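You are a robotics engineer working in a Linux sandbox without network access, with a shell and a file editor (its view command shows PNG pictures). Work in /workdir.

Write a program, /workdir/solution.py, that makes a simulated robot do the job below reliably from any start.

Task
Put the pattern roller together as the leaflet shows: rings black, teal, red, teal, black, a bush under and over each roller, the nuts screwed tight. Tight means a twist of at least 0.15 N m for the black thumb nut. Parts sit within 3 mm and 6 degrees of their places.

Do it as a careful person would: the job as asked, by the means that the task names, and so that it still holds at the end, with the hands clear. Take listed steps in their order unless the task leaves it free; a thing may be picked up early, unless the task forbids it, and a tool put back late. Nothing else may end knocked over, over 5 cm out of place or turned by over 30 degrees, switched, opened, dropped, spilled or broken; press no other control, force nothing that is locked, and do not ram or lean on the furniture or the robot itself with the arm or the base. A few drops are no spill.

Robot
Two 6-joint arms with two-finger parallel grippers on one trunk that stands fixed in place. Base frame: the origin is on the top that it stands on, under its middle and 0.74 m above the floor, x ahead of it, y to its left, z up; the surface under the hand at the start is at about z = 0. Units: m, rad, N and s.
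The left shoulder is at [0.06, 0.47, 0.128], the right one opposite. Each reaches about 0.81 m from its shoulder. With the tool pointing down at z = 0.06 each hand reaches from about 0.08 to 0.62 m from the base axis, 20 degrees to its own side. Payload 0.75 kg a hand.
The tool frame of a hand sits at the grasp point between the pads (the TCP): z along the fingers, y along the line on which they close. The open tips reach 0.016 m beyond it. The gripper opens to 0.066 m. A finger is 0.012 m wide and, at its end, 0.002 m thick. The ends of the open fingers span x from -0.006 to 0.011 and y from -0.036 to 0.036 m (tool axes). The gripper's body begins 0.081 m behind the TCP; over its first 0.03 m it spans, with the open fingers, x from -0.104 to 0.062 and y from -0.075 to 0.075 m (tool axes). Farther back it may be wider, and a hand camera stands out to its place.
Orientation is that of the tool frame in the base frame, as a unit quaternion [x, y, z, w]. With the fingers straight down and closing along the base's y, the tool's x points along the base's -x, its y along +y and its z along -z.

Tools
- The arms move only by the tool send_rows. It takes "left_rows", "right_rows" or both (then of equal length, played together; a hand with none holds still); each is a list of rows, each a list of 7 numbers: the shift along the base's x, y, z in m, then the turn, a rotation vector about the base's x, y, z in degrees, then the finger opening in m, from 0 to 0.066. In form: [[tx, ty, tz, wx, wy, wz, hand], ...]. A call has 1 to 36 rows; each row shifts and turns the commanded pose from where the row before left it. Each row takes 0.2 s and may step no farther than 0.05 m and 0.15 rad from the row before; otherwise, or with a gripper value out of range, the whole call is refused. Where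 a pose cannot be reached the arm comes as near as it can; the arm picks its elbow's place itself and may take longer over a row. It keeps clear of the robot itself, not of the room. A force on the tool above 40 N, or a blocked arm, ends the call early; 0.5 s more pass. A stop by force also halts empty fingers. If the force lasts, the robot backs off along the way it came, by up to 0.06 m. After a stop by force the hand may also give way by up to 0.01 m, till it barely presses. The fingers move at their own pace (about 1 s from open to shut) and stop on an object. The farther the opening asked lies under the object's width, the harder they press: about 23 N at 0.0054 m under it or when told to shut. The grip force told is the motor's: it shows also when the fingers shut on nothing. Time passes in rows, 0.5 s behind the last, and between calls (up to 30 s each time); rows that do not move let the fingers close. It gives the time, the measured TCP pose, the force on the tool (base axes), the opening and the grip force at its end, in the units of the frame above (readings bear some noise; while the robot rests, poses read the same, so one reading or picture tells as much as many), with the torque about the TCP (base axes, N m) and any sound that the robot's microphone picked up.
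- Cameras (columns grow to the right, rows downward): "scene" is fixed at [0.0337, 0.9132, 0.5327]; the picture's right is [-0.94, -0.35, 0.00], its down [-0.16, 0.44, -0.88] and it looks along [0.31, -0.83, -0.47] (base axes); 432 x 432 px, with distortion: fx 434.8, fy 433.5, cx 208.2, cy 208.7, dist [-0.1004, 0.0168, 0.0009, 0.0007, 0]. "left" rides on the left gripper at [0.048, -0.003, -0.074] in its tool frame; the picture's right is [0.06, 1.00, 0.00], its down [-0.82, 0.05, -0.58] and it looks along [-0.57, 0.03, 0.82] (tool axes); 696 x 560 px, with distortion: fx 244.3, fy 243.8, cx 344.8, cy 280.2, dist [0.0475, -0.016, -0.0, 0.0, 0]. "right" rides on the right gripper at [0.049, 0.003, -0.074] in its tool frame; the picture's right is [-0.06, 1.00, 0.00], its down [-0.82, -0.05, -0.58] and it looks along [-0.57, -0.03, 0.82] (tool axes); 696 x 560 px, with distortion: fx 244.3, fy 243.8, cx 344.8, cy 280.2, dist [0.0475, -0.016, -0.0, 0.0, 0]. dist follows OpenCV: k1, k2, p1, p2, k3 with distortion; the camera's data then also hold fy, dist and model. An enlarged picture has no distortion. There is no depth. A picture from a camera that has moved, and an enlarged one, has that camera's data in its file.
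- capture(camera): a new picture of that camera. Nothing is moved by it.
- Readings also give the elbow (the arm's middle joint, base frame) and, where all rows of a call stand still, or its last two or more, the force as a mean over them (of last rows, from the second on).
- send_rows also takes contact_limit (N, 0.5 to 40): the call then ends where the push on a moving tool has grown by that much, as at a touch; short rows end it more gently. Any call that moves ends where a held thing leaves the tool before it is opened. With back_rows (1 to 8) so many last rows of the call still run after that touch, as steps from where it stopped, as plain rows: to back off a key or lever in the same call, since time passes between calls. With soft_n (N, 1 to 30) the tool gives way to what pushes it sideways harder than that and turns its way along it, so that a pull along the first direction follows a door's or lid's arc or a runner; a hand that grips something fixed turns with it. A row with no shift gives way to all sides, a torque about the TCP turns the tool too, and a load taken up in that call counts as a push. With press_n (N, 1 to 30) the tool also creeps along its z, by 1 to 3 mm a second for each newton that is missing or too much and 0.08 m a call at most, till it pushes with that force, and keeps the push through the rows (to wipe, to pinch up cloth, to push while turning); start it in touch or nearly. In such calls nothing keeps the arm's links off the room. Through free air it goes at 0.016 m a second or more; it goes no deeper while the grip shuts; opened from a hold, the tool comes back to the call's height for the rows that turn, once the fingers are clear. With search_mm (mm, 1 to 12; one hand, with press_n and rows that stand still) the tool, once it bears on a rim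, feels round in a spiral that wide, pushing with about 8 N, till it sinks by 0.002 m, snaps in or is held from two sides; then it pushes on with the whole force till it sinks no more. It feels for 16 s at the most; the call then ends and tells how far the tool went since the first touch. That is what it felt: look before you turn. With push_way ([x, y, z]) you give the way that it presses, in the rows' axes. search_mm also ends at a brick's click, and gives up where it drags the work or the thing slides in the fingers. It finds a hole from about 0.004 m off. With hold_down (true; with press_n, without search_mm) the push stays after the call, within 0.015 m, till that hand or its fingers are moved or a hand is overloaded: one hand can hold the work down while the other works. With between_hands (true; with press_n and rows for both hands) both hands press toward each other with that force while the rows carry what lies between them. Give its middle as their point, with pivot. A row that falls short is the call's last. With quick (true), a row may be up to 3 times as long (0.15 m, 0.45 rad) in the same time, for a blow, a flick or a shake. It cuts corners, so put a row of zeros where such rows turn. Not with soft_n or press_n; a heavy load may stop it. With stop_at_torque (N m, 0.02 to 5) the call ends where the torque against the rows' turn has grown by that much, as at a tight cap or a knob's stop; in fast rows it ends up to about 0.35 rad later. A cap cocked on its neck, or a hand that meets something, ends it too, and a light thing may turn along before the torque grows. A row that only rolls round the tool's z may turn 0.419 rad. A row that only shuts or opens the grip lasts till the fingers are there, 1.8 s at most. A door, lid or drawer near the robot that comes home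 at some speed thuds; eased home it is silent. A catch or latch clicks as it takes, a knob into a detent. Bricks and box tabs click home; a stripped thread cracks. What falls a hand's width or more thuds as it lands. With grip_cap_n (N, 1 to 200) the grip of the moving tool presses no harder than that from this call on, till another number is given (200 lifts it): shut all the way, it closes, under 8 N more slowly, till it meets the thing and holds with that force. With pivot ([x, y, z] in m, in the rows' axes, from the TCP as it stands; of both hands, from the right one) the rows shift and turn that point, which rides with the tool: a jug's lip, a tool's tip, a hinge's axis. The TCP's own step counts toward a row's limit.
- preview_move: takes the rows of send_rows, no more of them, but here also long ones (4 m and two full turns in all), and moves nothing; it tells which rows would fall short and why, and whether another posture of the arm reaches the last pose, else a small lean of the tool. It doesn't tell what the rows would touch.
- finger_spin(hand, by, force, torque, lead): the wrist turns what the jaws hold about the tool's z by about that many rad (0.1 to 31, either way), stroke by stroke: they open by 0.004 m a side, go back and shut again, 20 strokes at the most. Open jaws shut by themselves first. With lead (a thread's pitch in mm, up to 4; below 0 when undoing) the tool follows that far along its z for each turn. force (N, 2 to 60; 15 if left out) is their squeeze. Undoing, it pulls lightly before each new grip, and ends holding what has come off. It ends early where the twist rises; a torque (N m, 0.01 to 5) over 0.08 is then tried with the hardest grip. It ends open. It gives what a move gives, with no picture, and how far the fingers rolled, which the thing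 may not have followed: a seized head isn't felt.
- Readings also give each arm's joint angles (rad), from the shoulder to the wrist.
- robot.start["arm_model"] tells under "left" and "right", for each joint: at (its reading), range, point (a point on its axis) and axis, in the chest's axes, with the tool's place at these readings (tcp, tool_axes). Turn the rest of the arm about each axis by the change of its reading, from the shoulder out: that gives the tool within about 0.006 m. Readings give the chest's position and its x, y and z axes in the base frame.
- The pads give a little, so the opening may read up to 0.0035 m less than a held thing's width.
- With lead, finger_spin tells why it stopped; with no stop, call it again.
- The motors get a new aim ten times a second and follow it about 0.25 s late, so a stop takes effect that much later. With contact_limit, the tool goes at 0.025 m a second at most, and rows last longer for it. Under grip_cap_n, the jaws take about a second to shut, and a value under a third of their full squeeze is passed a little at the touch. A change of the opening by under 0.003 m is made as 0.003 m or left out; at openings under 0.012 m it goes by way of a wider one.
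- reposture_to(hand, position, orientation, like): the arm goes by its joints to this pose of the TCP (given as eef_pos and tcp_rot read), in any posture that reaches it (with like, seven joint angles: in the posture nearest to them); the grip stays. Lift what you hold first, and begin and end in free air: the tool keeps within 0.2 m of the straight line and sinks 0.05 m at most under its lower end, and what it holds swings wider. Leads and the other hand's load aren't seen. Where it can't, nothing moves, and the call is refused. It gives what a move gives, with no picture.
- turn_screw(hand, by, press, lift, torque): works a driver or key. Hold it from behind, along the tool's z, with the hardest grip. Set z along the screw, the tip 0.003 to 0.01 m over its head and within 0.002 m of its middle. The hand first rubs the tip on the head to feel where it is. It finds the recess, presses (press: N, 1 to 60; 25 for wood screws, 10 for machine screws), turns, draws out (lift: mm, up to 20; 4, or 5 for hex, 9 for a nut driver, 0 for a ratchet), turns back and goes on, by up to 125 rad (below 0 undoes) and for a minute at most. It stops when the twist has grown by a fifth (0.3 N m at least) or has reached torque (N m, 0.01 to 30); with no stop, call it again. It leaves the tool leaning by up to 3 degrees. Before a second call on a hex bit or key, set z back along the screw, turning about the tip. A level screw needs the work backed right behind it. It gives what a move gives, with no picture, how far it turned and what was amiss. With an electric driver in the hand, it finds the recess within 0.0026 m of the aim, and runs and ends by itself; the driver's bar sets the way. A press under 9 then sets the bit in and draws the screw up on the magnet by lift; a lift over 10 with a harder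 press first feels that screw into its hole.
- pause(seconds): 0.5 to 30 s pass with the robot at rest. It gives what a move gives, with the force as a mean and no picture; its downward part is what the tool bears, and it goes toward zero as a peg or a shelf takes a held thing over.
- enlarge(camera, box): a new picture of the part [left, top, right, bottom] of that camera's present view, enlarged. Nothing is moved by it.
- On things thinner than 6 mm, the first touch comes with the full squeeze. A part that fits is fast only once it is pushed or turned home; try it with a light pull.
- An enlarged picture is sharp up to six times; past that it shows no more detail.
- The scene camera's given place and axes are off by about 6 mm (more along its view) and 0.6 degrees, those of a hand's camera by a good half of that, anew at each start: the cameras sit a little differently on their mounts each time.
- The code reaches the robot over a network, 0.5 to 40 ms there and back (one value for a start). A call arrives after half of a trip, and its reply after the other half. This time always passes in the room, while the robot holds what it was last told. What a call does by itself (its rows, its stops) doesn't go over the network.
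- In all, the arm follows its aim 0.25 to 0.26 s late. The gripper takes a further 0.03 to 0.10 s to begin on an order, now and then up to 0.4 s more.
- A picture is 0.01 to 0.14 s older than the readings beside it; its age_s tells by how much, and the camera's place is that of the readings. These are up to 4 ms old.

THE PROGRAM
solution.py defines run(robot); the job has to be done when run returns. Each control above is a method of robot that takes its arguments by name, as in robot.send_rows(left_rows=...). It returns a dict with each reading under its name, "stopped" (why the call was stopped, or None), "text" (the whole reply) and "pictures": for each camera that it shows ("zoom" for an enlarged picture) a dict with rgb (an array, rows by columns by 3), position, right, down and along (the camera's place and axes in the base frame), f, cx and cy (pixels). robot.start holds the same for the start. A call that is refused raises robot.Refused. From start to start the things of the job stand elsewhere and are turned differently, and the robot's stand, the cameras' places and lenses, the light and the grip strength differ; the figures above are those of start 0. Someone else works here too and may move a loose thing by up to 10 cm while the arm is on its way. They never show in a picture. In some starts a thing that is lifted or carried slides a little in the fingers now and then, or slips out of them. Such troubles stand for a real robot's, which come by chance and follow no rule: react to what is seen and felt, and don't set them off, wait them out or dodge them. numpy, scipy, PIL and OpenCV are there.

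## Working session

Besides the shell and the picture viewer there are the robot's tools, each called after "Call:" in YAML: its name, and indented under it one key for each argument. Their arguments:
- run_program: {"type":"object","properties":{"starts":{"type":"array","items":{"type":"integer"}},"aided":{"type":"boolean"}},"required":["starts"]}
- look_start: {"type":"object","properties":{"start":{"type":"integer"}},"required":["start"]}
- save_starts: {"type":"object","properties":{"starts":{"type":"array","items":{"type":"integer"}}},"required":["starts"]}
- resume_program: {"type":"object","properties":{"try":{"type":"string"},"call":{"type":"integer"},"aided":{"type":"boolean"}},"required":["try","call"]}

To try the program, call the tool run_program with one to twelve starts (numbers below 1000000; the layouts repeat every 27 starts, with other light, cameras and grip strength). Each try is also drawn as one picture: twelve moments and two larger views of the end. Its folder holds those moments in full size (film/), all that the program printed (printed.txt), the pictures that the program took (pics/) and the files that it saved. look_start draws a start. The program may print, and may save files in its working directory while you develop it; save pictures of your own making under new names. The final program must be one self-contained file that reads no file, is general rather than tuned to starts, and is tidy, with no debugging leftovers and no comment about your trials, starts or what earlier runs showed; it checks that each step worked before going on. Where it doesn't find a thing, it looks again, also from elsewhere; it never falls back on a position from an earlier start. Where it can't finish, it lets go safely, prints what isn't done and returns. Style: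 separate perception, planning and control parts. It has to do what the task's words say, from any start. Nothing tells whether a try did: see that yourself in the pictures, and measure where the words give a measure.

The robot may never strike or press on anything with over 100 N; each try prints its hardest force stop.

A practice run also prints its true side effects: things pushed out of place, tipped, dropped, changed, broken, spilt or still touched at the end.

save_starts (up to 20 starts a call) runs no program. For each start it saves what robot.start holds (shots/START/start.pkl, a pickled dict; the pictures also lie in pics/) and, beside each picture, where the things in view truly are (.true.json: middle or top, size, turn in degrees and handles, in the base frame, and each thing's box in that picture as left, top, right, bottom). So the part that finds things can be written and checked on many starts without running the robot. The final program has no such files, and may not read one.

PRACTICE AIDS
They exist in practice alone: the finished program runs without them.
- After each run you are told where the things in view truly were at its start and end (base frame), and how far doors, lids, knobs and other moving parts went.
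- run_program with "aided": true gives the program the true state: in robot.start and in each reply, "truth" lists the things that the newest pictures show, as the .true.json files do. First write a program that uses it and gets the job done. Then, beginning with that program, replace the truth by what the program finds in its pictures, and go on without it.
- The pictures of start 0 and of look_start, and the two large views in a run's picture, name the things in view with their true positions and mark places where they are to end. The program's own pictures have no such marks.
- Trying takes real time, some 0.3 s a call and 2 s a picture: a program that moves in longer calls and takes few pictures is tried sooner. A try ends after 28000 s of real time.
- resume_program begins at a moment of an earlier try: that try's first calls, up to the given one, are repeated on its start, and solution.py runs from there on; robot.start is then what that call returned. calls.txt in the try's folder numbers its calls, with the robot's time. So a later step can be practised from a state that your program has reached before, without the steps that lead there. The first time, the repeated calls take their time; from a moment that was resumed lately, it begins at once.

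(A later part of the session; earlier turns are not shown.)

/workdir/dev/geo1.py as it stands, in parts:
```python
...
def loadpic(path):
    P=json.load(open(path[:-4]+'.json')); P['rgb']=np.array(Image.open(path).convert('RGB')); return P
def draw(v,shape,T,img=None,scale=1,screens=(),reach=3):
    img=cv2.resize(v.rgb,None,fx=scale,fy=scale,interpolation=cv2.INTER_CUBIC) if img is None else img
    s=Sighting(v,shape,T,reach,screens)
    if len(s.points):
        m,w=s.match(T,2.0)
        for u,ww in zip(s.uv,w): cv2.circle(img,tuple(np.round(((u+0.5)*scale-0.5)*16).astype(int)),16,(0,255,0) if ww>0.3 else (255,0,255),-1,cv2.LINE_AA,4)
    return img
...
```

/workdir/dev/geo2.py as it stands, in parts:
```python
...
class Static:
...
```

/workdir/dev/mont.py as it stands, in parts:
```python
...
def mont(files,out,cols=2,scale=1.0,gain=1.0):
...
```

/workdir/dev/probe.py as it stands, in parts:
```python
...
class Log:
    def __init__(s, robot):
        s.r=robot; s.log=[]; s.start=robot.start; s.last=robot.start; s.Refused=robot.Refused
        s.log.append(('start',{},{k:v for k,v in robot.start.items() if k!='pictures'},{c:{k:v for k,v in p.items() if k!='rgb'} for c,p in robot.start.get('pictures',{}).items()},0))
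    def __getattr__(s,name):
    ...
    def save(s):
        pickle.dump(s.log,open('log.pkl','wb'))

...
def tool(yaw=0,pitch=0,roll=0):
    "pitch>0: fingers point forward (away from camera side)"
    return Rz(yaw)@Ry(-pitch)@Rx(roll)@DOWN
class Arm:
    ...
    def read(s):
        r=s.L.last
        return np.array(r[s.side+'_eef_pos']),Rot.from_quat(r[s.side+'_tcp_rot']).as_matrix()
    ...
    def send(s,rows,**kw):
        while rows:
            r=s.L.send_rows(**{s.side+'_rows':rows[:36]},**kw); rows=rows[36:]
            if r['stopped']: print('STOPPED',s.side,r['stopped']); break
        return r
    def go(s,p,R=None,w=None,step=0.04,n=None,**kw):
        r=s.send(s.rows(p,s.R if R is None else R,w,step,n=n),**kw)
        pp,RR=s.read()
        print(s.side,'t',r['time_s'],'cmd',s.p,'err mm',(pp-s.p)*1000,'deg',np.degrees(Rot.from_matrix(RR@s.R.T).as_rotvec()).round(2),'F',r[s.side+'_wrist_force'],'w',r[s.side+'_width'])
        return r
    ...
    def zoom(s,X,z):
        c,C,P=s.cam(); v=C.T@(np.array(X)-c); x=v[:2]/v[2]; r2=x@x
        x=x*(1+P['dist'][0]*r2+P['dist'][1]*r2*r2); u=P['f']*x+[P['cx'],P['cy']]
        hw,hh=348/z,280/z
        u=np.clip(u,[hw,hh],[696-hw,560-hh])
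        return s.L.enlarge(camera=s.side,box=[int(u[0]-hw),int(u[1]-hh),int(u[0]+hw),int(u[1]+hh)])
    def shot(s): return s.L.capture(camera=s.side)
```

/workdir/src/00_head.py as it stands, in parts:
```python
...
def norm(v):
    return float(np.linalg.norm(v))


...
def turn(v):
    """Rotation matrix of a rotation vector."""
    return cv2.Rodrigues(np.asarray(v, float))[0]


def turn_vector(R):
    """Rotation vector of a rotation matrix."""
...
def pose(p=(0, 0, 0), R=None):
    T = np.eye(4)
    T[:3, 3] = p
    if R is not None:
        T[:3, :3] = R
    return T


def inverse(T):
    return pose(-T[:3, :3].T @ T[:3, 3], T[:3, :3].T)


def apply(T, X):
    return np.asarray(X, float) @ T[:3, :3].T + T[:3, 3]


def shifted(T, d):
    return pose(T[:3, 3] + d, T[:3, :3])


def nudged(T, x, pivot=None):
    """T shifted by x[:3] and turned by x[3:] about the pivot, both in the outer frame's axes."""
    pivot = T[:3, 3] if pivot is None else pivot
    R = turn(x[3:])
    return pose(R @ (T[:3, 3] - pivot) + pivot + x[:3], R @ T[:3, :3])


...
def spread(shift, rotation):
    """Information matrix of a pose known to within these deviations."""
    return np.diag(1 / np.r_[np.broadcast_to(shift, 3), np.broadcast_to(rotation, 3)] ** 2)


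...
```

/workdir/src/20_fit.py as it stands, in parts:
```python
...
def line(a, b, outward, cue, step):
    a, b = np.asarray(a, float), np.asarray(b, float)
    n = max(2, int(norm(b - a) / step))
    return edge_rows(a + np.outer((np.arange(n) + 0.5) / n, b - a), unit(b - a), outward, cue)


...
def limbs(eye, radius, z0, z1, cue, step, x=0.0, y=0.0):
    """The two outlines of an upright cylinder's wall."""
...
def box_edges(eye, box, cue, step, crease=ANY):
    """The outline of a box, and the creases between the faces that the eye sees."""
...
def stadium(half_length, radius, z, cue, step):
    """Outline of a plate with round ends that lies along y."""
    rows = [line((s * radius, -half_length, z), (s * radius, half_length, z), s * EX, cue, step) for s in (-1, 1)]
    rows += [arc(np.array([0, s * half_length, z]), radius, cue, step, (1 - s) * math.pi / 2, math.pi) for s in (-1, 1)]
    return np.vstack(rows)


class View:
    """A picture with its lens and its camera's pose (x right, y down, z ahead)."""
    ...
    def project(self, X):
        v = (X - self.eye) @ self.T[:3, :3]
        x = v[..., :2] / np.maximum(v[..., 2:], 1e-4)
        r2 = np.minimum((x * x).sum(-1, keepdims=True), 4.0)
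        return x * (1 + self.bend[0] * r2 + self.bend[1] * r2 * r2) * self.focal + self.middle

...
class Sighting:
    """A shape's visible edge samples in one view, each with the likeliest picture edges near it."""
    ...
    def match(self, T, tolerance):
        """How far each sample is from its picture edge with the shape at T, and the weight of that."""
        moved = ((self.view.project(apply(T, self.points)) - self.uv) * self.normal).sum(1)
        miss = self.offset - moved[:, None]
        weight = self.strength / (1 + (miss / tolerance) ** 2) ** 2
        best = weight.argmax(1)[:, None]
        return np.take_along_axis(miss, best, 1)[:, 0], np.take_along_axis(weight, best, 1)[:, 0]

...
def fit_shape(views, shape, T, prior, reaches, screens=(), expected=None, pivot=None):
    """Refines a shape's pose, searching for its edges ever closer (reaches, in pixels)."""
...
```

```bash
cd /workdir
cat > solution.py <<'E'
import sys; sys.path.insert(0,'/workdir/dev')
from probe import *
import builtins
def run(robot):
    L=Log(robot); sys.stdout=open('out.txt','w')
    try:
        l=Arm(L,'left'); r=Arm(L,'right')
        r.go([0.30,-0.12,0.30],tool(0,0)); r.go([0.25,-0.25,0.2],tool(0,0)); r.shot()
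        r.go([0.25,-0.13,0.2],tool(-80,20)); r.shot(); r.zoom([.265,-.25,.08],2)
        r.go([0.25,-0.13,0.25],tool(0,0));r.go([0.21,-0.27,0.21],tool(0,10)); r.zoom([.265,-.217,.13],5)
        r.go([0.17,-0.27,0.16],tool(0,35)); r.shot(); r.zoom([.265,-.27,.07],2.2)
        r.go([0.25,-0.27,0.25],tool(0,0))
        r.go([0.30,-0.12,0.27],tool(0,0))
        l.go([0.30,0.25,0.25],tool(0,0)); l.go([0.30,0.33,0.10],tool(0,-20))
        for w in (0.066,0.044,0.022,0.0):
            l.go(l.p,w=w); l.shot(); l.zoom(l.read()[0],2.2)
        l.go([0.30,0.25,0.25],tool(0,0),w=0.066)
        l.go([0.30,0.20,0.25],tool(-90,10))
        l.go([0.30,0.12,0.31],tool(-90,55))
        l.zoom([0.32,-0.12,0.38],2.2)
        r.go([0.30,-0.12,0.27],tool(90,0)); l.zoom([0.30,-0.12,0.38],2.2)
        r.go([0.30,-0.12,0.27],tool(-90,0)); r.go([0.30,-0.12,0.27],tool(0,0));r.go([0.30,-0.35,0.27],tool(0,0))
        l.go([0.30,0.20,0.25],tool(0,0))
        l.go([0.33,0.093,0.195],tool(0,0),w=0.054)
        rng=np.random.default_rng(0)
        l.shot()
        for i in range(14):
            d=rng.normal(size=3); d*=0.012/np.linalg.norm(d); p0=l.p.copy()
            l.go(p0+d); l.go(p0); L.pause(seconds=0.5); l.zoom([.33,.05,.1],1.8)
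    finally:
        L.save(); sys.stdout.close(); sys.stdout=sys.__stdout__
E
```

```text
(no output)
```

Call:
run_program:
  starts: [2]

```text
start 2: the program ran to its end; ended at 79 s after 96 calls; force stops 0; side effects: none; picture: runs/011_start2/film.png
truly, at the start (base frame, m): white bush middle [0.448, -0.064, 0.019], turned -67.0 degrees; white bush middle [0.436, 0.283, 0.019], turned 14.0 degrees; white bush middle [0.488, 0.43, 0.019], turned -170.0 degrees; white bush middle [0.438, 0.326, 0.019], turned -4.0 degrees; foam feed roller middle [0.469, -0.128, 0.062], turned -15.0 degrees; black stripe ring middle [0.283, 0.448, 0.018], turned -113.0 degrees; teal dot ring middle [0.227, 0.186, 0.023], turned 163.0 degrees; red leaf ring middle [0.341, 0.338, 0.032], turned -113.0 degrees; teal dot ring middle [0.176, 0.328, 0.019], turned -152.0 degrees; black stripe ring middle [0.38, 0.177, 0.021], turned 161.0 degrees; roller handle middle [0.265, -0.277, 0.07], turned -90.0 degrees; blue side plate middle [0.455, 0.04, 0.029], turned -90.0 degrees; black thumb nut middle [0.452, -0.396, 0.024], turned 47.0 degrees; black thumb nut middle [0.318, -0.176, 0.024], turned 2.0 degrees; black thumb nut middle [0.209, -0.29, 0.024], turned -119.0 degrees; roller cage middle [0.33, 0.04, 0.094], turned -90.0 degrees
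truly, at the end (base frame, m): white bush middle [0.448, -0.064, 0.019], turned -67.0 degrees; white bush middle [0.436, 0.283, 0.019], turned 14.0 degrees; white bush middle [0.488, 0.43, 0.019], turned -170.0 degrees; white bush middle [0.438, 0.326, 0.019], turned -4.0 degrees; foam feed roller middle [0.469, -0.128, 0.062], turned -15.0 degrees; black stripe ring middle [0.283, 0.448, 0.018], turned -113.0 degrees; teal dot ring middle [0.227, 0.186, 0.023], turned 163.0 degrees; red leaf ring middle [0.341, 0.338, 0.032], turned -113.0 degrees; teal dot ring middle [0.176, 0.328, 0.019], turned -152.0 degrees; black stripe ring middle [0.38, 0.177, 0.021], turned 161.0 degrees; roller handle middle [0.265, -0.277, 0.07], turned -90.0 degrees; blue side plate middle [0.455, 0.04, 0.029], turned -90.0 degrees; black thumb nut middle [0.452, -0.396, 0.024], turned 47.0 degrees; black thumb nut middle [0.318, -0.176, 0.024], turned 2.0 degrees; black thumb nut middle [0.209, -0.29, 0.024], turned -119.0 degrees; roller cage middle [0.33, 0.04, 0.094], turned -90.0 degrees
```

```bash
cd /workdir; ls runs/009*/pics/*.png | xargs -n1 basename | tr '\n' ' '; grep -c . runs/009*/out.txt; awk '{print}' runs/009*/out.txt | cut -c1-110 | sed -n '7,9p;17,19p'
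```

```text
ls: cannot access 'runs/009*/pics/*.png': No such file or directory
basename: missing operand
Try 'basename --help' for more information.
grep: runs/009*/out.txt: No such file or directory
awk: fatal: cannot open file `runs/009*/out.txt' for reading: No such file or directory
```

```bash
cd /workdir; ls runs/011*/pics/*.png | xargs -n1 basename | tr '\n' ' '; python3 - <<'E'
import sys,glob; sys.path.insert(0,'dev'); from mont import mont
f=sorted(glob.glob('runs/011_start2/pics/*.png'))[3:]
mont([f[i] for i in (2,3,5,14,15,16)],'pics/m.png',3,0.8,1.6)
E
```

```text
000_left.png 000_right.png 000_scene.png 003_right.png 006_right.png 007_zoom.png 010_zoom.png 013_right.png 014_zoom.png 021_left.png 022_zoom.png 024_left.png 025_zoom.png 027_left.png 028_zoom.png 030_left.png 031_zoom.png 036_zoom.png 039_zoom.png 047_left.png 051_zoom.png 056_zoom.png 060_zoom.png 065_zoom.png 069_zoom.png 074_zoom.png 078_zoom.png 083_zoom.png 087_zoom.png 092_zoom.png 096_zoom.png 101_zoom.png 105_zoom.png 110_zoom.png 
```

View /workdir/pics/m.png

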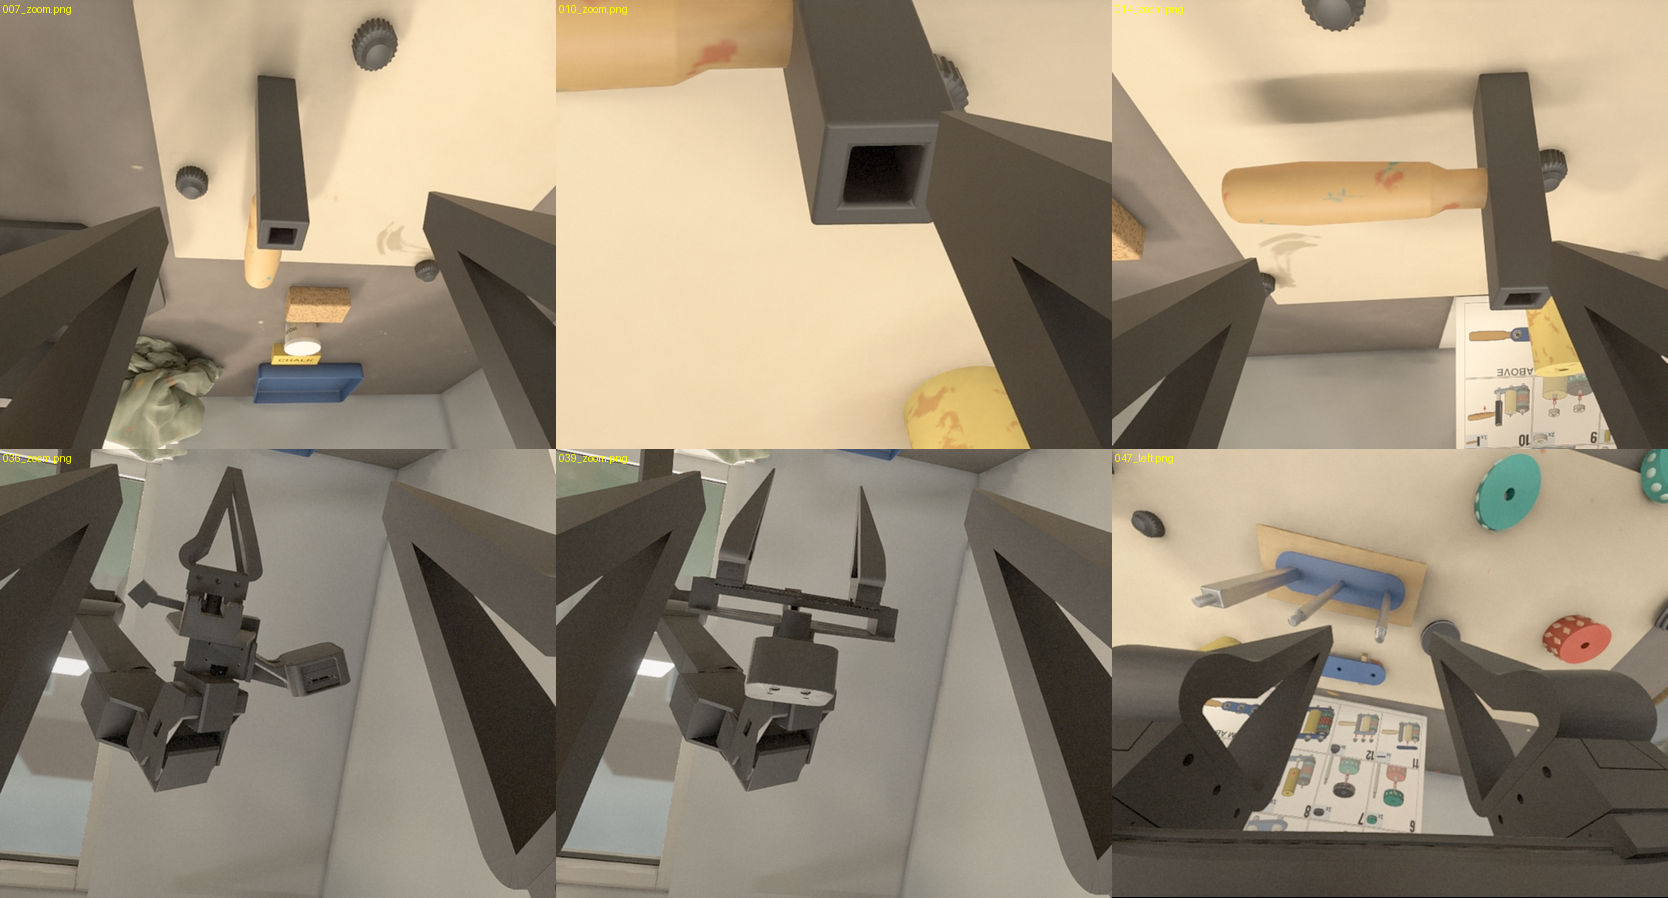

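```bash
cd /workdir; python3 - <<'E'
from PIL import Image, ImageDraw
import numpy as np
def grid(f,gain=2.2,step=50):
    m=Image.open(f).convert('RGB').point(lambda v:int(255*(v/255)**(1/gain))); d=ImageDraw.Draw(m)
    for x in range(0,m.width,step):
        for y in range(0,m.height,step): d.line([x-2,y,x+2,y],fill=(255,0,0)); d.line([x,y-2,x,y+2],fill=(255,0,0))
    for x in range(0,m.width,100): d.text((x+2,2),str(x),fill=(255,0,0))
    for y in range(100,m.height,100): d.text((2,y+2),str(y),fill=(255,0,0))
    return m
W=Image.new('RGB',(1392,1124))
for i,n in enumerate(['021_left','027_left','022_zoom','028_zoom']): W.paste(grid(f'runs/011_start2/pics/{n}.png'),((i%2)*696,(i//2)*562))
W.save('pics/m.png')
E
grep left runs/011_start2/out.txt | sed -n 3,6p | cut -c1-150
```

```text
left t 17.1 cmd [0.3  0.33 0.1 ] err mm [-2.   1.5  8.9] deg [-0.62 -0.3   0.46] F [0.8, -1.2, 3.3] w 0.066
left t 18.1 cmd [0.3  0.33 0.1 ] err mm [-1.6  1.4  8.5] deg [-0.73 -0.42  0.48] F [1.5, -1.7, 4.0] w 0.0439
left t 19.3 cmd [0.3  0.33 0.1 ] err mm [-2.4  1.8  7.8] deg [-0.5  -0.08  0.44] F [1.6, -0.9, 2.9] w 0.0221
left t 20.3 cmd [0.3  0.33 0.1 ] err mm [-2.5  1.9  7.7] deg [-0.52  0.04  0.33] F [0.3, -0.8, 1.3] w 0.0
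```

View /workdir/pics/m.png

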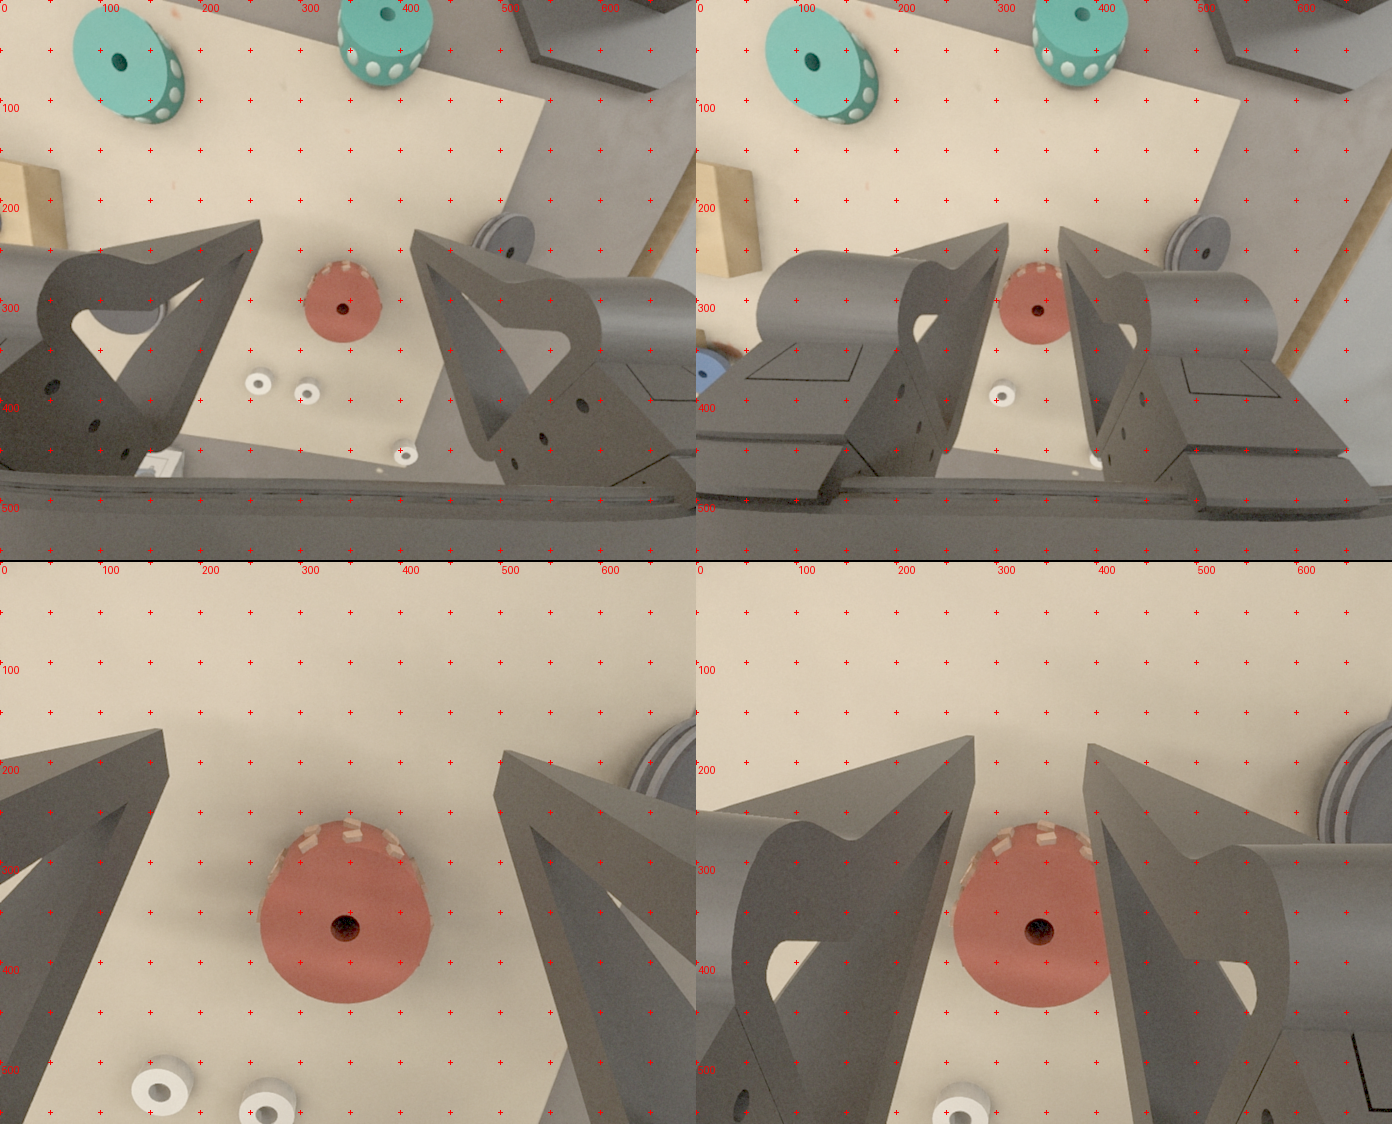

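```bash
cd /workdir; cat > dev/geo4.py <<'E'
exec(open('/workdir/dev/geo1.py').read().split("if __name__")[0])
from scipy.optimize import least_squares
d='runs/011_start2/pics/'
L=pickle.load(open('runs/011_start2/log.pkl','rb'))
r=L[0][2]; Tt=pose(r['left_eef_pos'],Rotation.from_quat(r['left_tcp_rot']).as_matrix())
M=inverse(Tt)@View(loadpic(d+'000_left.png')).told; print(M*1000)
V={k:View(loadpic(d+k+'.png'),M) for k in('021_left','027_left','022_zoom','028_zoom')}
W={'021_left':.066,'027_left':.0221,'022_zoom':.066,'028_zoom':.0221}
obs={'A':[('022_zoom',-1,162,168),('022_zoom',1,504,188),('028_zoom',-1,278,174),('028_zoom',1,394,182)],
'B':[('022_zoom',-1,169,214),('022_zoom',1,493,233),('028_zoom',-1,279,221),('028_zoom',1,387,227)],
'notch':[('021_left',-1,150,264),('021_left',1,512,284),('028_zoom',-1,154,277),('028_zoom',1,496,296)],
'farbase':[('021_left',-1,174,440),('021_left',1,472,452),('027_left',-1,254,446),('027_left',1,392,452)],
'bulgein':[('021_left',-1,37,310),('021_left',1,601,340),('027_left',-1,202,320),('027_left',1,456,330)],
'bulgetop':[('021_left',-1,90,252),('021_left',1,560,281),('028_zoom',-1,103,259),('028_zoom',1,535,283)],
'apex':[('022_zoom',-1,127,241),('022_zoom',1,530,263),('028_zoom',-1,257,248),('028_zoom',1,404,256)],
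'bulgeout':[('027_left',-1,60,310),('027_left',1,581,335)],
'carr':[('027_left',-1,150,441),('027_left',1,489,447)]}
names=list(obs)
def res(x):
    T=nudged(M,np.r_[0,x[0],0,x[1:4]]); r=[x[1:4]/0.005]
    for i,n in enumerate(names):
        p=x[4+3*i:7+3*i]
        for k,s,u,v in obs[n]:
            V[k].T=T; r.append(V[k].project(np.array([p[0],s*(W[k]/2+p[1]),p[2]]))-[u,v])
        if len(obs[n])==2: r.append([(p[1]-(0 if n=='carr' else .02))*300])
    return np.concatenate(r)
o=least_squares(res,np.zeros(4+3*len(names))); print(o.x[0]*1e3,o.x[1:4]/DEG,o.fun.std())
for i,n in enumerate(names): print(n,o.x[4+3*i:7+3*i]*1e3)
def onplane(k,s,u,v,dy):
    r=V[k].ray([u,v]); e=V[k].eye; return (e+r*(s*(W[k]/2+dy)-e[1])/r[1])*1e3
print('far edge',onplane('022_zoom',-1,22,562,0),onplane('022_zoom',1,590,562,0),onplane('028_zoom',-1,191,562,0))
for dy in(.005,.01,.015): print('outer',dy,onplane('022_zoom',-1,0,197,dy),onplane('022_zoom',1,696,253,dy),onplane('028_zoom',1,615,274,dy))
# other gripper seen from the side: intersect with its mid plane
k=[i for i,l in enumerate(L) if l[0]=='enlarge'][7:9]
for name,i,pts in(('036_zoom',k[0],dict(tip=(235,467),bulge=(179,553),farb=(262,572),eyeA=(128,594),eyeB=(146,579),eyeC=(143,608),d1=(290,655),d2=(333,642),d3=(350,680),d4=(298,697),body1=(186,590),body2=(250,600),body3=(180,632),body4=(256,650),w1=(185,672),w2=(247,712))),('039_zoom',k[1],dict(t1=(773,469),t2=(861,486),f1=(727,530),f2=(885,550),r1=(693,578),r2=(898,610),r3=(689,605),r4=(895,641),m1=(750,643),m2=(838,655)))):
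    last=[l for l in L[:i] if l[0]=='send_rows'][-1][2]; T=pose(last['right_eef_pos'],Rotation.from_quat(last['right_tcp_rot']).as_matrix())
    v=View(loadpic(d+name+'.png')); v.T=inverse(T)@v.told; ax=1 if name[2]=='6' else 0; t=''
    for n,(u,w) in pts.items():
        r=v.ray([(u%556)/.8,(w-449)/.8]); t+=f' {n} {((v.eye-r*v.eye[ax]/r[ax])*1e3).round()}'
    print(v.eye*1e3,t)
E
python3 dev/geo4.py
```

```text
[[  61.57 -817.59 -572.51   48.58]
 [ 998.1    50.5    35.22   -2.83]
 [   0.12 -573.59  819.14  -75.27]
 [   0.      0.      0.   1000.  ]]
3.556075397634473 [ 0.28  0.   -0.04] 1.2134065356454178
A [ 7.64  0.23 24.94]
B [-1.85 -0.08 24.18]
notch [ 19.     5.79 -30.6 ]
farbase [-29.58   8.17 -45.08]
bulgein [ 22.2    7.64 -49.19]
bulgetop [ 26.96   5.17 -40.55]
apex [2.02 1.55 5.92]
bulgeout [ 25.29  22.53 -51.77]
carr [ 14.71   9.42 -61.74]
far edge [-13.46 -33.   -41.7 ] [-12.03  33.   -39.86] [ -0.83 -11.05 -47.93]
outer 0.005 [ 20.21 -38.   -17.47] [ 22.74  38.   -26.11] [ 33.72  16.05 -49.99]
outer 0.01 [ 16.54 -43.   -10.01] [ 19.27  43.   -19.51] [ 28.87  21.05 -41.75]
outer 0.015 [ 12.88 -48.    -2.55] [ 15.8   48.   -12.92] [ 24.03  26.05 -33.5 ]
[ -2.93 329.44 -35.88]  tip [24.  0. 47.] bulge [ 61.   0. -21.] farb [ -2.   0. -31.] eyeA [ 96.   0. -55.] eyeB [ 84.   0. -43.] eyeC [ 84.   0. -64.] d1 [-28.   0. -91.] d2 [-60.   0. -79.] d3 [ -75.    0. -106.] d4 [ -37.    0. -122.] body1 [ 53.   0. -49.] body2 [  5.   0. -52.] body3 [ 55.   0. -80.] body4 [ -3.   0. -89.] w1 [  49.    0. -110.] w2 [   0.    0. -136.]
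[-328.57    0.78  -42.79]  t1 [ 0. 55. 43.] t2 [  0. -12.  34.] f1 [ 0. 87. -4.] f2 [  0. -32. -14.] r1 [ -0. 110. -42.] r2 [  0. -44. -58.] r3 [  0. 112. -62.] r4 [  0. -43. -82.] m1 [  0.  66. -88.] m2 [  0.  -0. -94.]
```

```bash
cd /workdir; cat > dev/geo5.py <<'E'
exec(open('/workdir/dev/geo2.py').read().split("if __name__")[0])
from scipy.optimize import least_squares
d='runs/011_start2/pics/'
L=pickle.load(open('runs/011_start2/log.pkl','rb'))
def mount(r,P,side): return inverse(pose(r[side+'_eef_pos'],Rotation.from_quat(r[side+'_tcp_rot']).as_matrix()))@View(P).told
M=mount(L[0][2],loadpic(d+'000_left.png'),'left')
class Fingers:
    spacing=5; contrast=0.15; solids=[]
    def __init__(s,w,g): s.w=w; s.g=g
    def edges(s,eye,step):
        g=s.g*MM; rows=[]
        for k in(-1,1):
            P=lambda x,y,z: np.array([x,k*(s.w/2+y),z])
            A,B=P(g[0],g[1],.016),P(g[2],g[1],.016); F=P(g[3],g[4],-.035); O=P(g[0]+g[8],g[1]+g[5],.016); N=P(g[6],g[7],-.025)
            rows+=[line(A*.9+B*.1,B*.9+A*.1,-k*EY,DARK,step/2) if s.n is None else lin(A*.9+B*.1,B*.9+A*.1,-k*EY,8),lin(B*.97+F*.03,F,-k*EY,30),lin(O*.95+N*.05,N,EX,30)]
        return np.vstack(rows)
    n=1
def lin(a,b,o,n): return line(a,b,o,DARK,norm(b-a)/(n+.5))
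g=np.array([7.6,0,-1.9,-22,6,2,16.3,12,0.])
W={'021_left':.066,'022_zoom':.066,'024_left':.0439,'025_zoom':.0439,'027_left':.0221,'028_zoom':.0221}
V={k:View(loadpic(d+k+'.png'),M) for k in W}
T=pose([0,-.0035,.0085])
for reach in(10,5,3,2):
    S=[]
    for k,v in V.items():
        rows=Fingers(W[k],g).edges(None,1); s=Sighting(v,Fingers(W[k],g),T,reach,()); m,w=s.match(T,reach*.6)
        idx=[np.argmin(np.linalg.norm(rows[:,:3]-p,axis=1)) for p in s.points]
        S.append((k,v,idx,s.uv+m[:,None]*s.normal,s.normal,w))
    g0=g.copy()
    def res(x):
        gg=x[:9]; TT=pose([0,x[9],x[10]],turn(x[11:14]))
        return np.concatenate([((v.project(apply(TT,Fingers(W[k],gg).edges(None,1)[idx,:3]))-u)*n).sum(1)*np.sqrt(w) for k,v,idx,u,n,w in S]+[x[11:14]/.006,[(gg[5]-2),gg[8],gg[1]*3]])
    o=least_squares(res,np.r_[g,T[1:3,3],0,0,0],loss='soft_l1',x_scale=np.r_[[1]*9,[.001]*5]); g=o.x[:9]; T=pose([0,*o.x[9:11]],turn(o.x[11:14]))
    print(g,o.x[9:11]*1e3,o.x[11:]/DEG,o.fun.std())
R=[]
for f in sorted(glob.glob('shots/*/start.pkl')):
    r=pickle.load(open(f,'rb'))
    for side in('left','right'):
        P=r['pictures'][side]; v=View(P,mount(r,P,side)); ft=fit_shape([v],Fingers(r[side+'_width'],g),pose(),spread(.006,.004),[30,15,6,3],pivot=v.eye)
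        R.append([*gap(pose(),ft.T)[:3]*1e3,*gap(pose(),ft.T)[3:]/DEG,ft.score])
R=np.array(R); ok=R[:,6]>0.5; print(ok.mean(),np.median(R[ok],0),R[ok].std(0),np.abs(R[ok]).max(0))
# small moves
k=[i for i,l in enumerate(L) if l[0]=='enlarge'][9:]; files=sorted(glob.glob(d+'*_zoom.png'))[9:]
v=View(loadpic(d+'047_left.png')); T0=pose([.33,.04,0]); pr=spread(.01,.07)
f=fit_shape([v],Static(0),nudged(T0,np.array([0,0,0,.05,0,-.12]),v.eye),pr,[40,24,12,6],pivot=v.eye); f=fit_shape([v],Static(1),f.T,pr,[4,3,3],pivot=v.eye); print(f.score)
class Cage(Static):
    def edges(s,eye,step):
        r=stadium(.053,.02,.039,BLUE,step*.7); r[:,2]-=np.where(((eye-r[:,:3])*r[:,6:9]).sum(1)>0,.005,0)
        return np.vstack([r,box_edges(eye,s.jig,YELLOW,step,None),box_edges(eye,s.post,ANY,step,None)]+[limbs(eye,.004,.039,.154,ANY,step,0,y) for y in(0,.053)]+[limbs(eye,.003,.155,.167,ANY,step/2,0,y) for y in(0,.053,-.053)])
Tc=f.T;O=[]
for i,fn in zip(k,files):
    v=View(loadpic(fn)); f=fit_shape([v],Cage(1),Tc,spread(.003,.01),[10,5,3,2],pivot=apply(Tc,[0,.053,.168])); Tc=f.T
    last=L[i-1][2]; O.append([*apply(Tc,[0,.053,.168])*1e3,*turn_vector(Tc[:3,:3])/DEG,*np.array(last['left_eef_pos'])*1e3,*last['left_wrist_force'],f.score])
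O=np.array(O); O[:,:9]-=O[:,:9].mean(0); print(O)
Image.fromarray(np.hstack([draw(v,Cage(1),Tc),draw(V['025_zoom'],Fingers(.0439,g),T)])).save('pics/m.png')
E
python3 dev/geo5.py
```

```text
Traceback (most recent call last):
  File "/workdir/dev/geo5.py", line 1, in <module>
    exec(open('/workdir/dev/geo2.py').read().split("if __name__")[0])
    ~~~~^^^^^^^^^^^^^^^^^^^^^^^^^^^^^^^^^^^^^^^^^^^^^^^^^^^^^^^^^^^^^
  File "<string>", line 1
    exec(open('/workdir/dev/geo1.py').read().split("
                                                   ^
SyntaxError: unterminated string literal (detected at line 1)
```

View /workdir/pics/m.png

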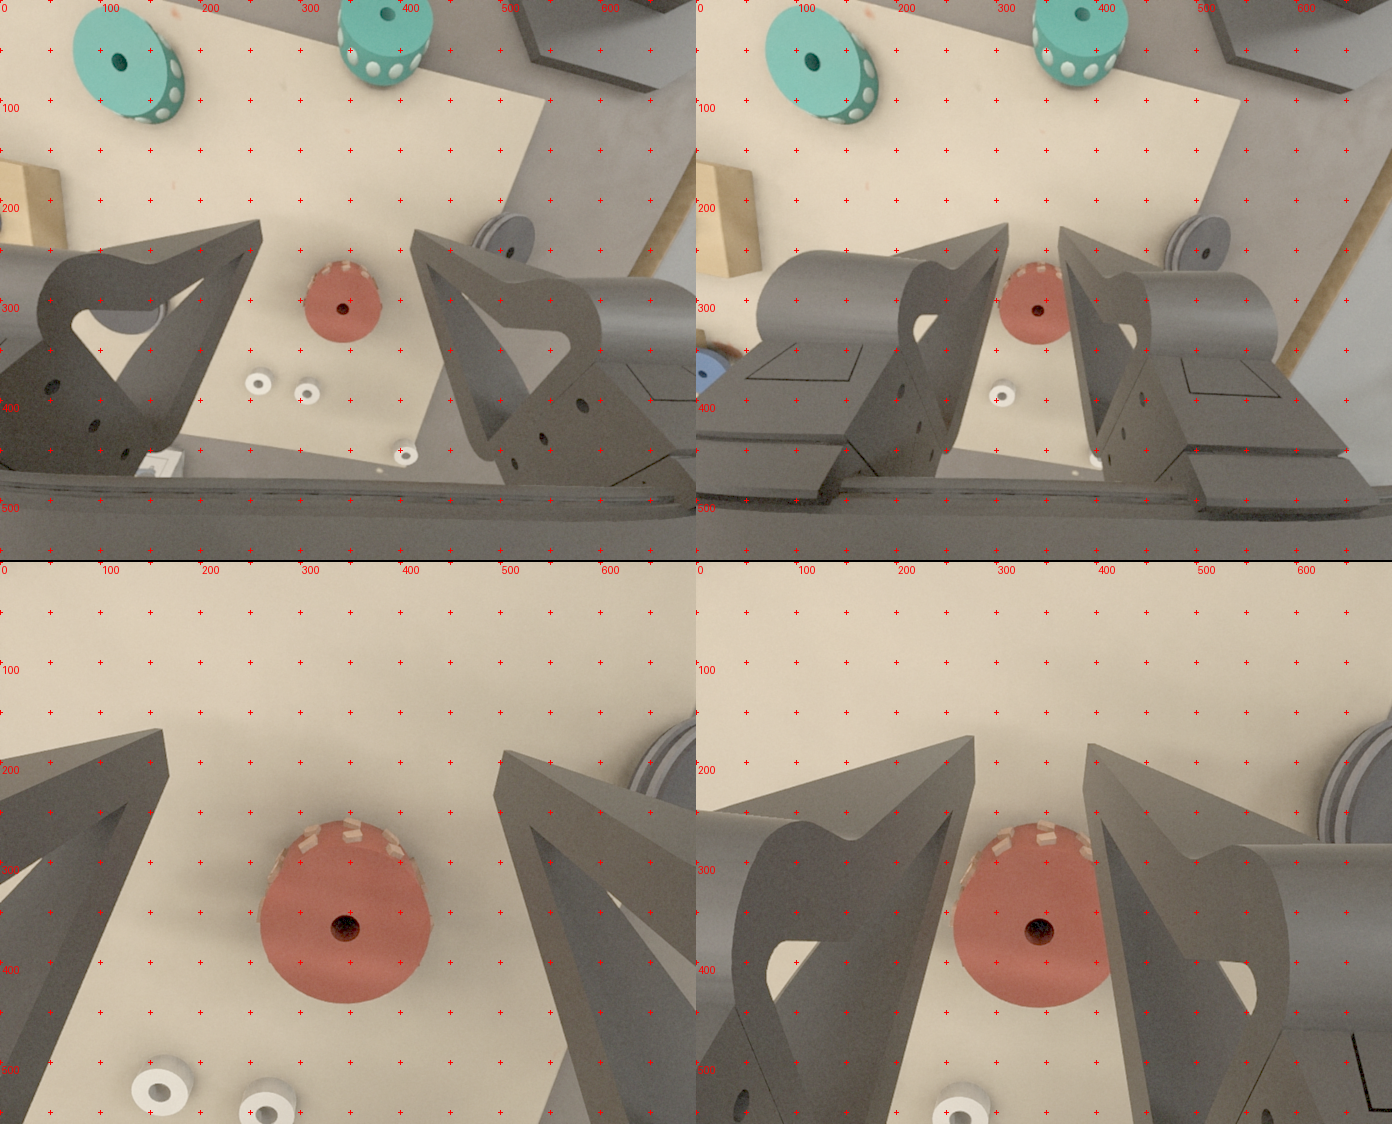

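```bash
cd /workdir; rm -f pics/m.png; sed -i '1s/.*/exec(open("\/workdir\/dev\/geo2.py").read().rsplit("if __name__",1)[0])/' dev/geo5.py; python3 dev/geo5.py
```

```text
[  8.03  -0.11  -1.73 -20.78   5.21   1.96  16.67  16.58   0.05] [-3.19  7.98] [0.19 0.   0.24] 0.36625253115713996
[  8.15  -0.12  -1.74 -20.75   5.18   1.75  16.24  19.22  -0.  ] [-3.19  7.96] [0.19 0.01 0.21] 0.26019380823798977
[  8.15  -0.12  -1.74 -20.74   5.18   1.73  16.14  19.7    0.  ] [-3.18  7.96] [0.18 0.01 0.22] 0.24298048320125284
[  8.15  -0.12  -1.74 -20.72   5.17   1.74  16.12  19.74   0.  ] [-3.18  7.96] [0.19 0.01 0.22] 0.22213114436867892
0.9925373134328358 [ 0.07 -0.25 -0.15  0.04 -0.11 -0.02  0.87] [3.1  2.11 3.41 0.13 0.11 0.18 0.05] [ 9.44  6.52 12.93  0.32  0.39  0.46  0.96]
0.5673965863110384
[[ -0.09   0.47  -0.01   0.04  -0.01  -0.02   3.44   2.16   0.11   7.7   -8.5    3.3    0.61]
 [ -0.16  -0.    -0.15   0.02   0.    -0.01  -1.06  -1.54  -2.99   7.9  -12.9    2.7    0.61]
 [ -0.64  -0.19  -0.04  -0.04   0.07  -0.05   1.34   2.76  -5.89   0.3    0.2   -4.2    0.61]
 [ -0.09  -0.33   0.16  -0.04   0.03   0.    -1.06  -0.24  -2.59  -3.4    3.    -4.1    0.62]
 [ -0.05  -0.22   0.04   0.02   0.     0.03  -2.46   0.86   2.01  -6.2    6.5   -4.3    0.61]
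 [  0.18  -0.34  -0.18  -0.01  -0.01   0.02  -3.06   0.26   2.11  -5.2    6.1   -5.     0.61]
 [ -0.48   0.04  -0.1    0.02  -0.05   0.02  -0.86   3.76   4.41  -5.1    9.1   -4.6    0.62]
 [ -0.05   0.4    0.08  -0.02   0.03  -0.03   3.34  -0.54  -2.69   9.5  -11.6    4.6    0.61]
 [ -0.06   0.09   0.11  -0.03   0.02  -0.04   1.94  -0.54  -3.09   8.1   -8.8    1.5    0.61]
 [  0.24  -0.12   0.1   -0.    -0.06   0.01  -1.66  -2.74  -0.89   6.1   -9.3    2.6    0.6 ]
 [  0.31  -0.77  -0.13  -0.04   0.08   0.01  -3.26  -0.24  -0.39  -3.9    3.8   -3.1    0.61]
 [ -0.11   0.68  -0.06   0.07  -0.03   0.03   2.44   1.06   6.91   3.4   -3.2    3.1    0.62]
 [  0.56   0.12   0.03   0.05  -0.07   0.06  -0.96  -2.34   6.41   0.    -0.3    2.4    0.61]
 [  0.44   0.17   0.13  -0.01  -0.    -0.03   1.94  -2.74  -3.39   9.7  -13.2    3.5    0.6 ]]
```

```bash
cd /workdir
cat > src/10_arm.py <<'E'


# ======================================================================================
# Arm model
# ======================================================================================

MOVING_JOINTS = [0, 1, 3, 4, 5, 6]


def about_z(a):
    c, s = math.cos(a), math.sin(a)
    return np.array([[c, -s, 0], [s, c, 0], [0, 0, 1]])


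def about_y(a):
    c, s = math.cos(a), math.sin(a)
    return np.array([[c, 0, s], [0, 1, 0], [-s, 0, c]])


def wrap(a):
    return (a + math.pi) % (2 * math.pi) - math.pi


class Chain:
    """Ideal kinematics of one arm. Joint angles count right-handed about z, y, y, z, y, z."""

    def __init__(self, model, chest):
        points = np.array(model["point"])[MOVING_JOINTS] + chest
        hand = math.copysign(1, model["axis"][0][2])
        self.signs = np.array([hand, 1, 1, hand, 1, hand])
        self.limits = np.sort(np.array(model["range"])[MOVING_JOINTS] * self.signs[:, None], axis=1)
        at = np.array(model["at"])[MOVING_JOINTS] * self.signs
        self.shoulder = points[1]
        upper = about_z(at[0]).T @ (points[2] - points[1])
        self.upper, self.lean = norm(upper), math.atan2(upper[0], upper[2]) - at[1]
        self.fore = norm(points[4] - points[2])
        self.tool = norm(np.array(model["tcp"]) + chest - points[4])

    def links(self, q):
        """The elbow, the wrist and the tool's pose."""
        base = about_z(q[0])
        elbow = self.shoulder + base @ about_y(q[1] + self.lean)[:, 2] * self.upper
        fore = base @ about_y(q[1] + q[2])
        wrist = elbow + fore[:, 2] * self.fore
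        R = fore @ about_z(q[3]) @ about_y(q[4]) @ about_z(q[5])
        return elbow, wrist, pose(wrist + R[:, 2] * self.tool, R)

    def forward(self, q):
        return self.links(q)[2]

    def solve(self, T, near=None):
        """Joint angles for a tool pose, elbow up and wrist unflipped; None if it is out of reach."""
        w = T[:3, 3] - T[:3, 2] * self.tool - self.shoulder
        d = norm(w)
        if not abs(self.upper - self.fore) + 0.05 < d < self.upper + self.fore:
            return None
        waist, aim = math.atan2(w[1], w[0]), math.atan2(math.hypot(w[0], w[1]), w[2])
        upper = aim - math.acos((self.upper ** 2 + d * d - self.fore ** 2) / (2 * self.upper * d))
        fore = aim + math.acos((self.fore ** 2 + d * d - self.upper ** 2) / (2 * self.fore * d))
        W = (about_z(waist) @ about_y(fore)).T @ T[:3, :3]
        q = np.array([waist, upper - self.lean, fore - upper + self.lean, math.atan2(W[1, 2], W[0, 2]),
                      math.acos(max(-1.0, min(1.0, W[2, 2]))), math.atan2(W[2, 1], -W[2, 0])])
        return q if near is None else near + wrap(q - near)

    def margin(self, q):
        """How far the joints are from their nearest end."""
        return float(min((q - self.limits[:, 0]).min(), (self.limits[:, 1] - q).min()))
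E
cat > solution.py <<'E'
import sys; sys.path.insert(0,'/workdir/dev')
from probe import *
for f in ('00_head','10_arm'): exec(open(f'/workdir/src/{f}.py').read())
def run(robot):
    L=Log(robot); sys.stdout=open('out.txt','w'); np.set_printoptions(precision=1)
    try:
        l=Arm(L,'left'); r=Arm(L,'right')
        r.go([0.25,-0.4,0.3],tool(0,0))
        for a,y in((l,0.093),(r,0.0)):
            C=Chain(robot.start['arm_model'][a.side],np.array([0,0,0.128]))
            a.go([0.33,y,0.26],tool(0,0)); a.go([0.33,y,0.215])
            T0=pose(a.p,a.R); q0=C.solve(T0)
            print(q0*1e3,C.solve(pose(*a.read()))*1e3,np.array(L.last[a.side+'_joint angles'])[MOVING_JOINTS]*C.signs*1e3)
            def play(tag,qs,hold=0,**kw):
                rows=[]
                for q in qs:
                    T=C.forward(q); rows+=a.rows(T[:3,3],T[:3,:3])
                rows+=[[0]*6+[a.w]]*hold
                x=a.send(rows,**kw); T=pose(*a.read())
                print(tag,'dq',(C.solve(T)-qs[-1])*1e3,'dp',(T[:3,3]-a.p)*1e3,'F',x[a.side+'_wrist_force'],'t',x['time_s'])
            rng=np.random.default_rng(0)
            down=np.sign(C.solve(shifted(T0,[0,0,-.01]))-q0); print(down)
            amp=np.array([.02,.025,.025,.04,.04,.05])
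            for s in(np.ones(6),-np.ones(6),down,down,down,-down):
                play('rnd',[q0+rng.normal(size=6)*.02])
                play('back',[q0-s*amp,q0-s*amp,q0-s*amp/2,q0]); play('hold',[q0])
            base=np.array([.012,.014,.014,.02,.02,.025])
            for n in(6,12,12,12):
                play('rnd',[q0+rng.normal(size=6)*.02])
                play('osc%d'%n,[q0+(-1)**i*base*2*(1-i/n) for i in range(n)]+[q0])
            for n in(8,8,8):
                play('rnd',[q0+rng.normal(size=6)*.02])
                play('slow%d'%n,[q0+(-1)**i*base*1.3*(1-i/n) for i in range(n) for _ in(0,1)]+[q0])
            for n in(1,3,8):
                play('back',[q0-down*amp,q0-down*amp,q0-down*amp/2,q0])
                for k in range(2): play('down%d'%n,[C.solve(shifted(T0,[0,0,-.008*(k+(i+1)/n)])) for i in range(n)])
            play('back',[q0-down*amp,q0-down*amp,q0-down*amp/2,q0])
            for k in range(8): play('down1mm',[C.solve(shifted(T0,[0,0,-.001*(k+1)]))])
            a.go([0.3,y,0.28]); a.go([0.25,0.4*np.sign(y-0.01),0.3])
    finally:
        L.save(); sys.stdout.close(); sys.stdout=sys.__stdout__
E
```

```text
(no output)
```

Call:
run_program:
  starts: [2]

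```text
start 2: the program crashed; ended at 78 s after 57 calls; force stops 0; side effects: none; picture: runs/012_start2/film.png
truly, at the start (base frame, m): white bush middle [0.448, -0.064, 0.019], turned -67.0 degrees; white bush middle [0.436, 0.283, 0.019], turned 14.0 degrees; white bush middle [0.488, 0.43, 0.019], turned -170.0 degrees; white bush middle [0.438, 0.326, 0.019], turned -4.0 degrees; foam feed roller middle [0.469, -0.128, 0.062], turned -15.0 degrees; black stripe ring middle [0.283, 0.448, 0.018], turned -113.0 degrees; teal dot ring middle [0.227, 0.186, 0.023], turned 163.0 degrees; red leaf ring middle [0.341, 0.338, 0.032], turned -113.0 degrees; teal dot ring middle [0.176, 0.328, 0.019], turned -152.0 degrees; black stripe ring middle [0.38, 0.177, 0.021], turned 161.0 degrees; roller handle middle [0.265, -0.277, 0.07], turned -90.0 degrees; blue side plate middle [0.455, 0.04, 0.029], turned -90.0 degrees; black thumb nut middle [0.452, -0.396, 0.024], turned 47.0 degrees; black thumb nut middle [0.318, -0.176, 0.024], turned 2.0 degrees; black thumb nut middle [0.209, -0.29, 0.024], turned -119.0 degrees; roller cage middle [0.33, 0.04, 0.094], turned -90.0 degrees
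truly, at the end (base frame, m): white bush middle [0.448, -0.064, 0.019], turned -67.0 degrees; white bush middle [0.436, 0.283, 0.019], turned 14.0 degrees; white bush middle [0.488, 0.43, 0.019], turned -170.0 degrees; white bush middle [0.438, 0.326, 0.019], turned -4.0 degrees; foam feed roller middle [0.469, -0.128, 0.062], turned -15.0 degrees; black stripe ring middle [0.283, 0.448, 0.018], turned -113.0 degrees; teal dot ring middle [0.227, 0.186, 0.023], turned 163.0 degrees; red leaf ring middle [0.341, 0.338, 0.032], turned -113.0 degrees; teal dot ring middle [0.176, 0.328, 0.019], turned -152.0 degrees; black stripe ring middle [0.38, 0.177, 0.021], turned 161.0 degrees; roller handle middle [0.265, -0.277, 0.07], turned -90.0 degrees; blue side plate middle [0.455, 0.04, 0.029], turned -90.0 degrees; black thumb nut middle [0.452, -0.396, 0.024], turned 47.0 degrees; black thumb nut middle [0.318, -0.176, 0.024], turned 2.0 degrees; black thumb nut middle [0.209, -0.29, 0.024], turned -119.0 degrees; roller cage middle [0.33, 0.04, 0.094], turned -90.0 degrees
Traceback (most recent call last):
  File "solution.py", line 13, in run
    print(q0*1e3,C.solve(pose(*a.read()))*1e3,np.array(L.last[a.side+'_joint angles'])[MOVING_JOINTS]*C.signs*1e3)
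          ~~^~~~
TypeError: unsupported operand type(s) for *: 'NoneType' and 'float'
```

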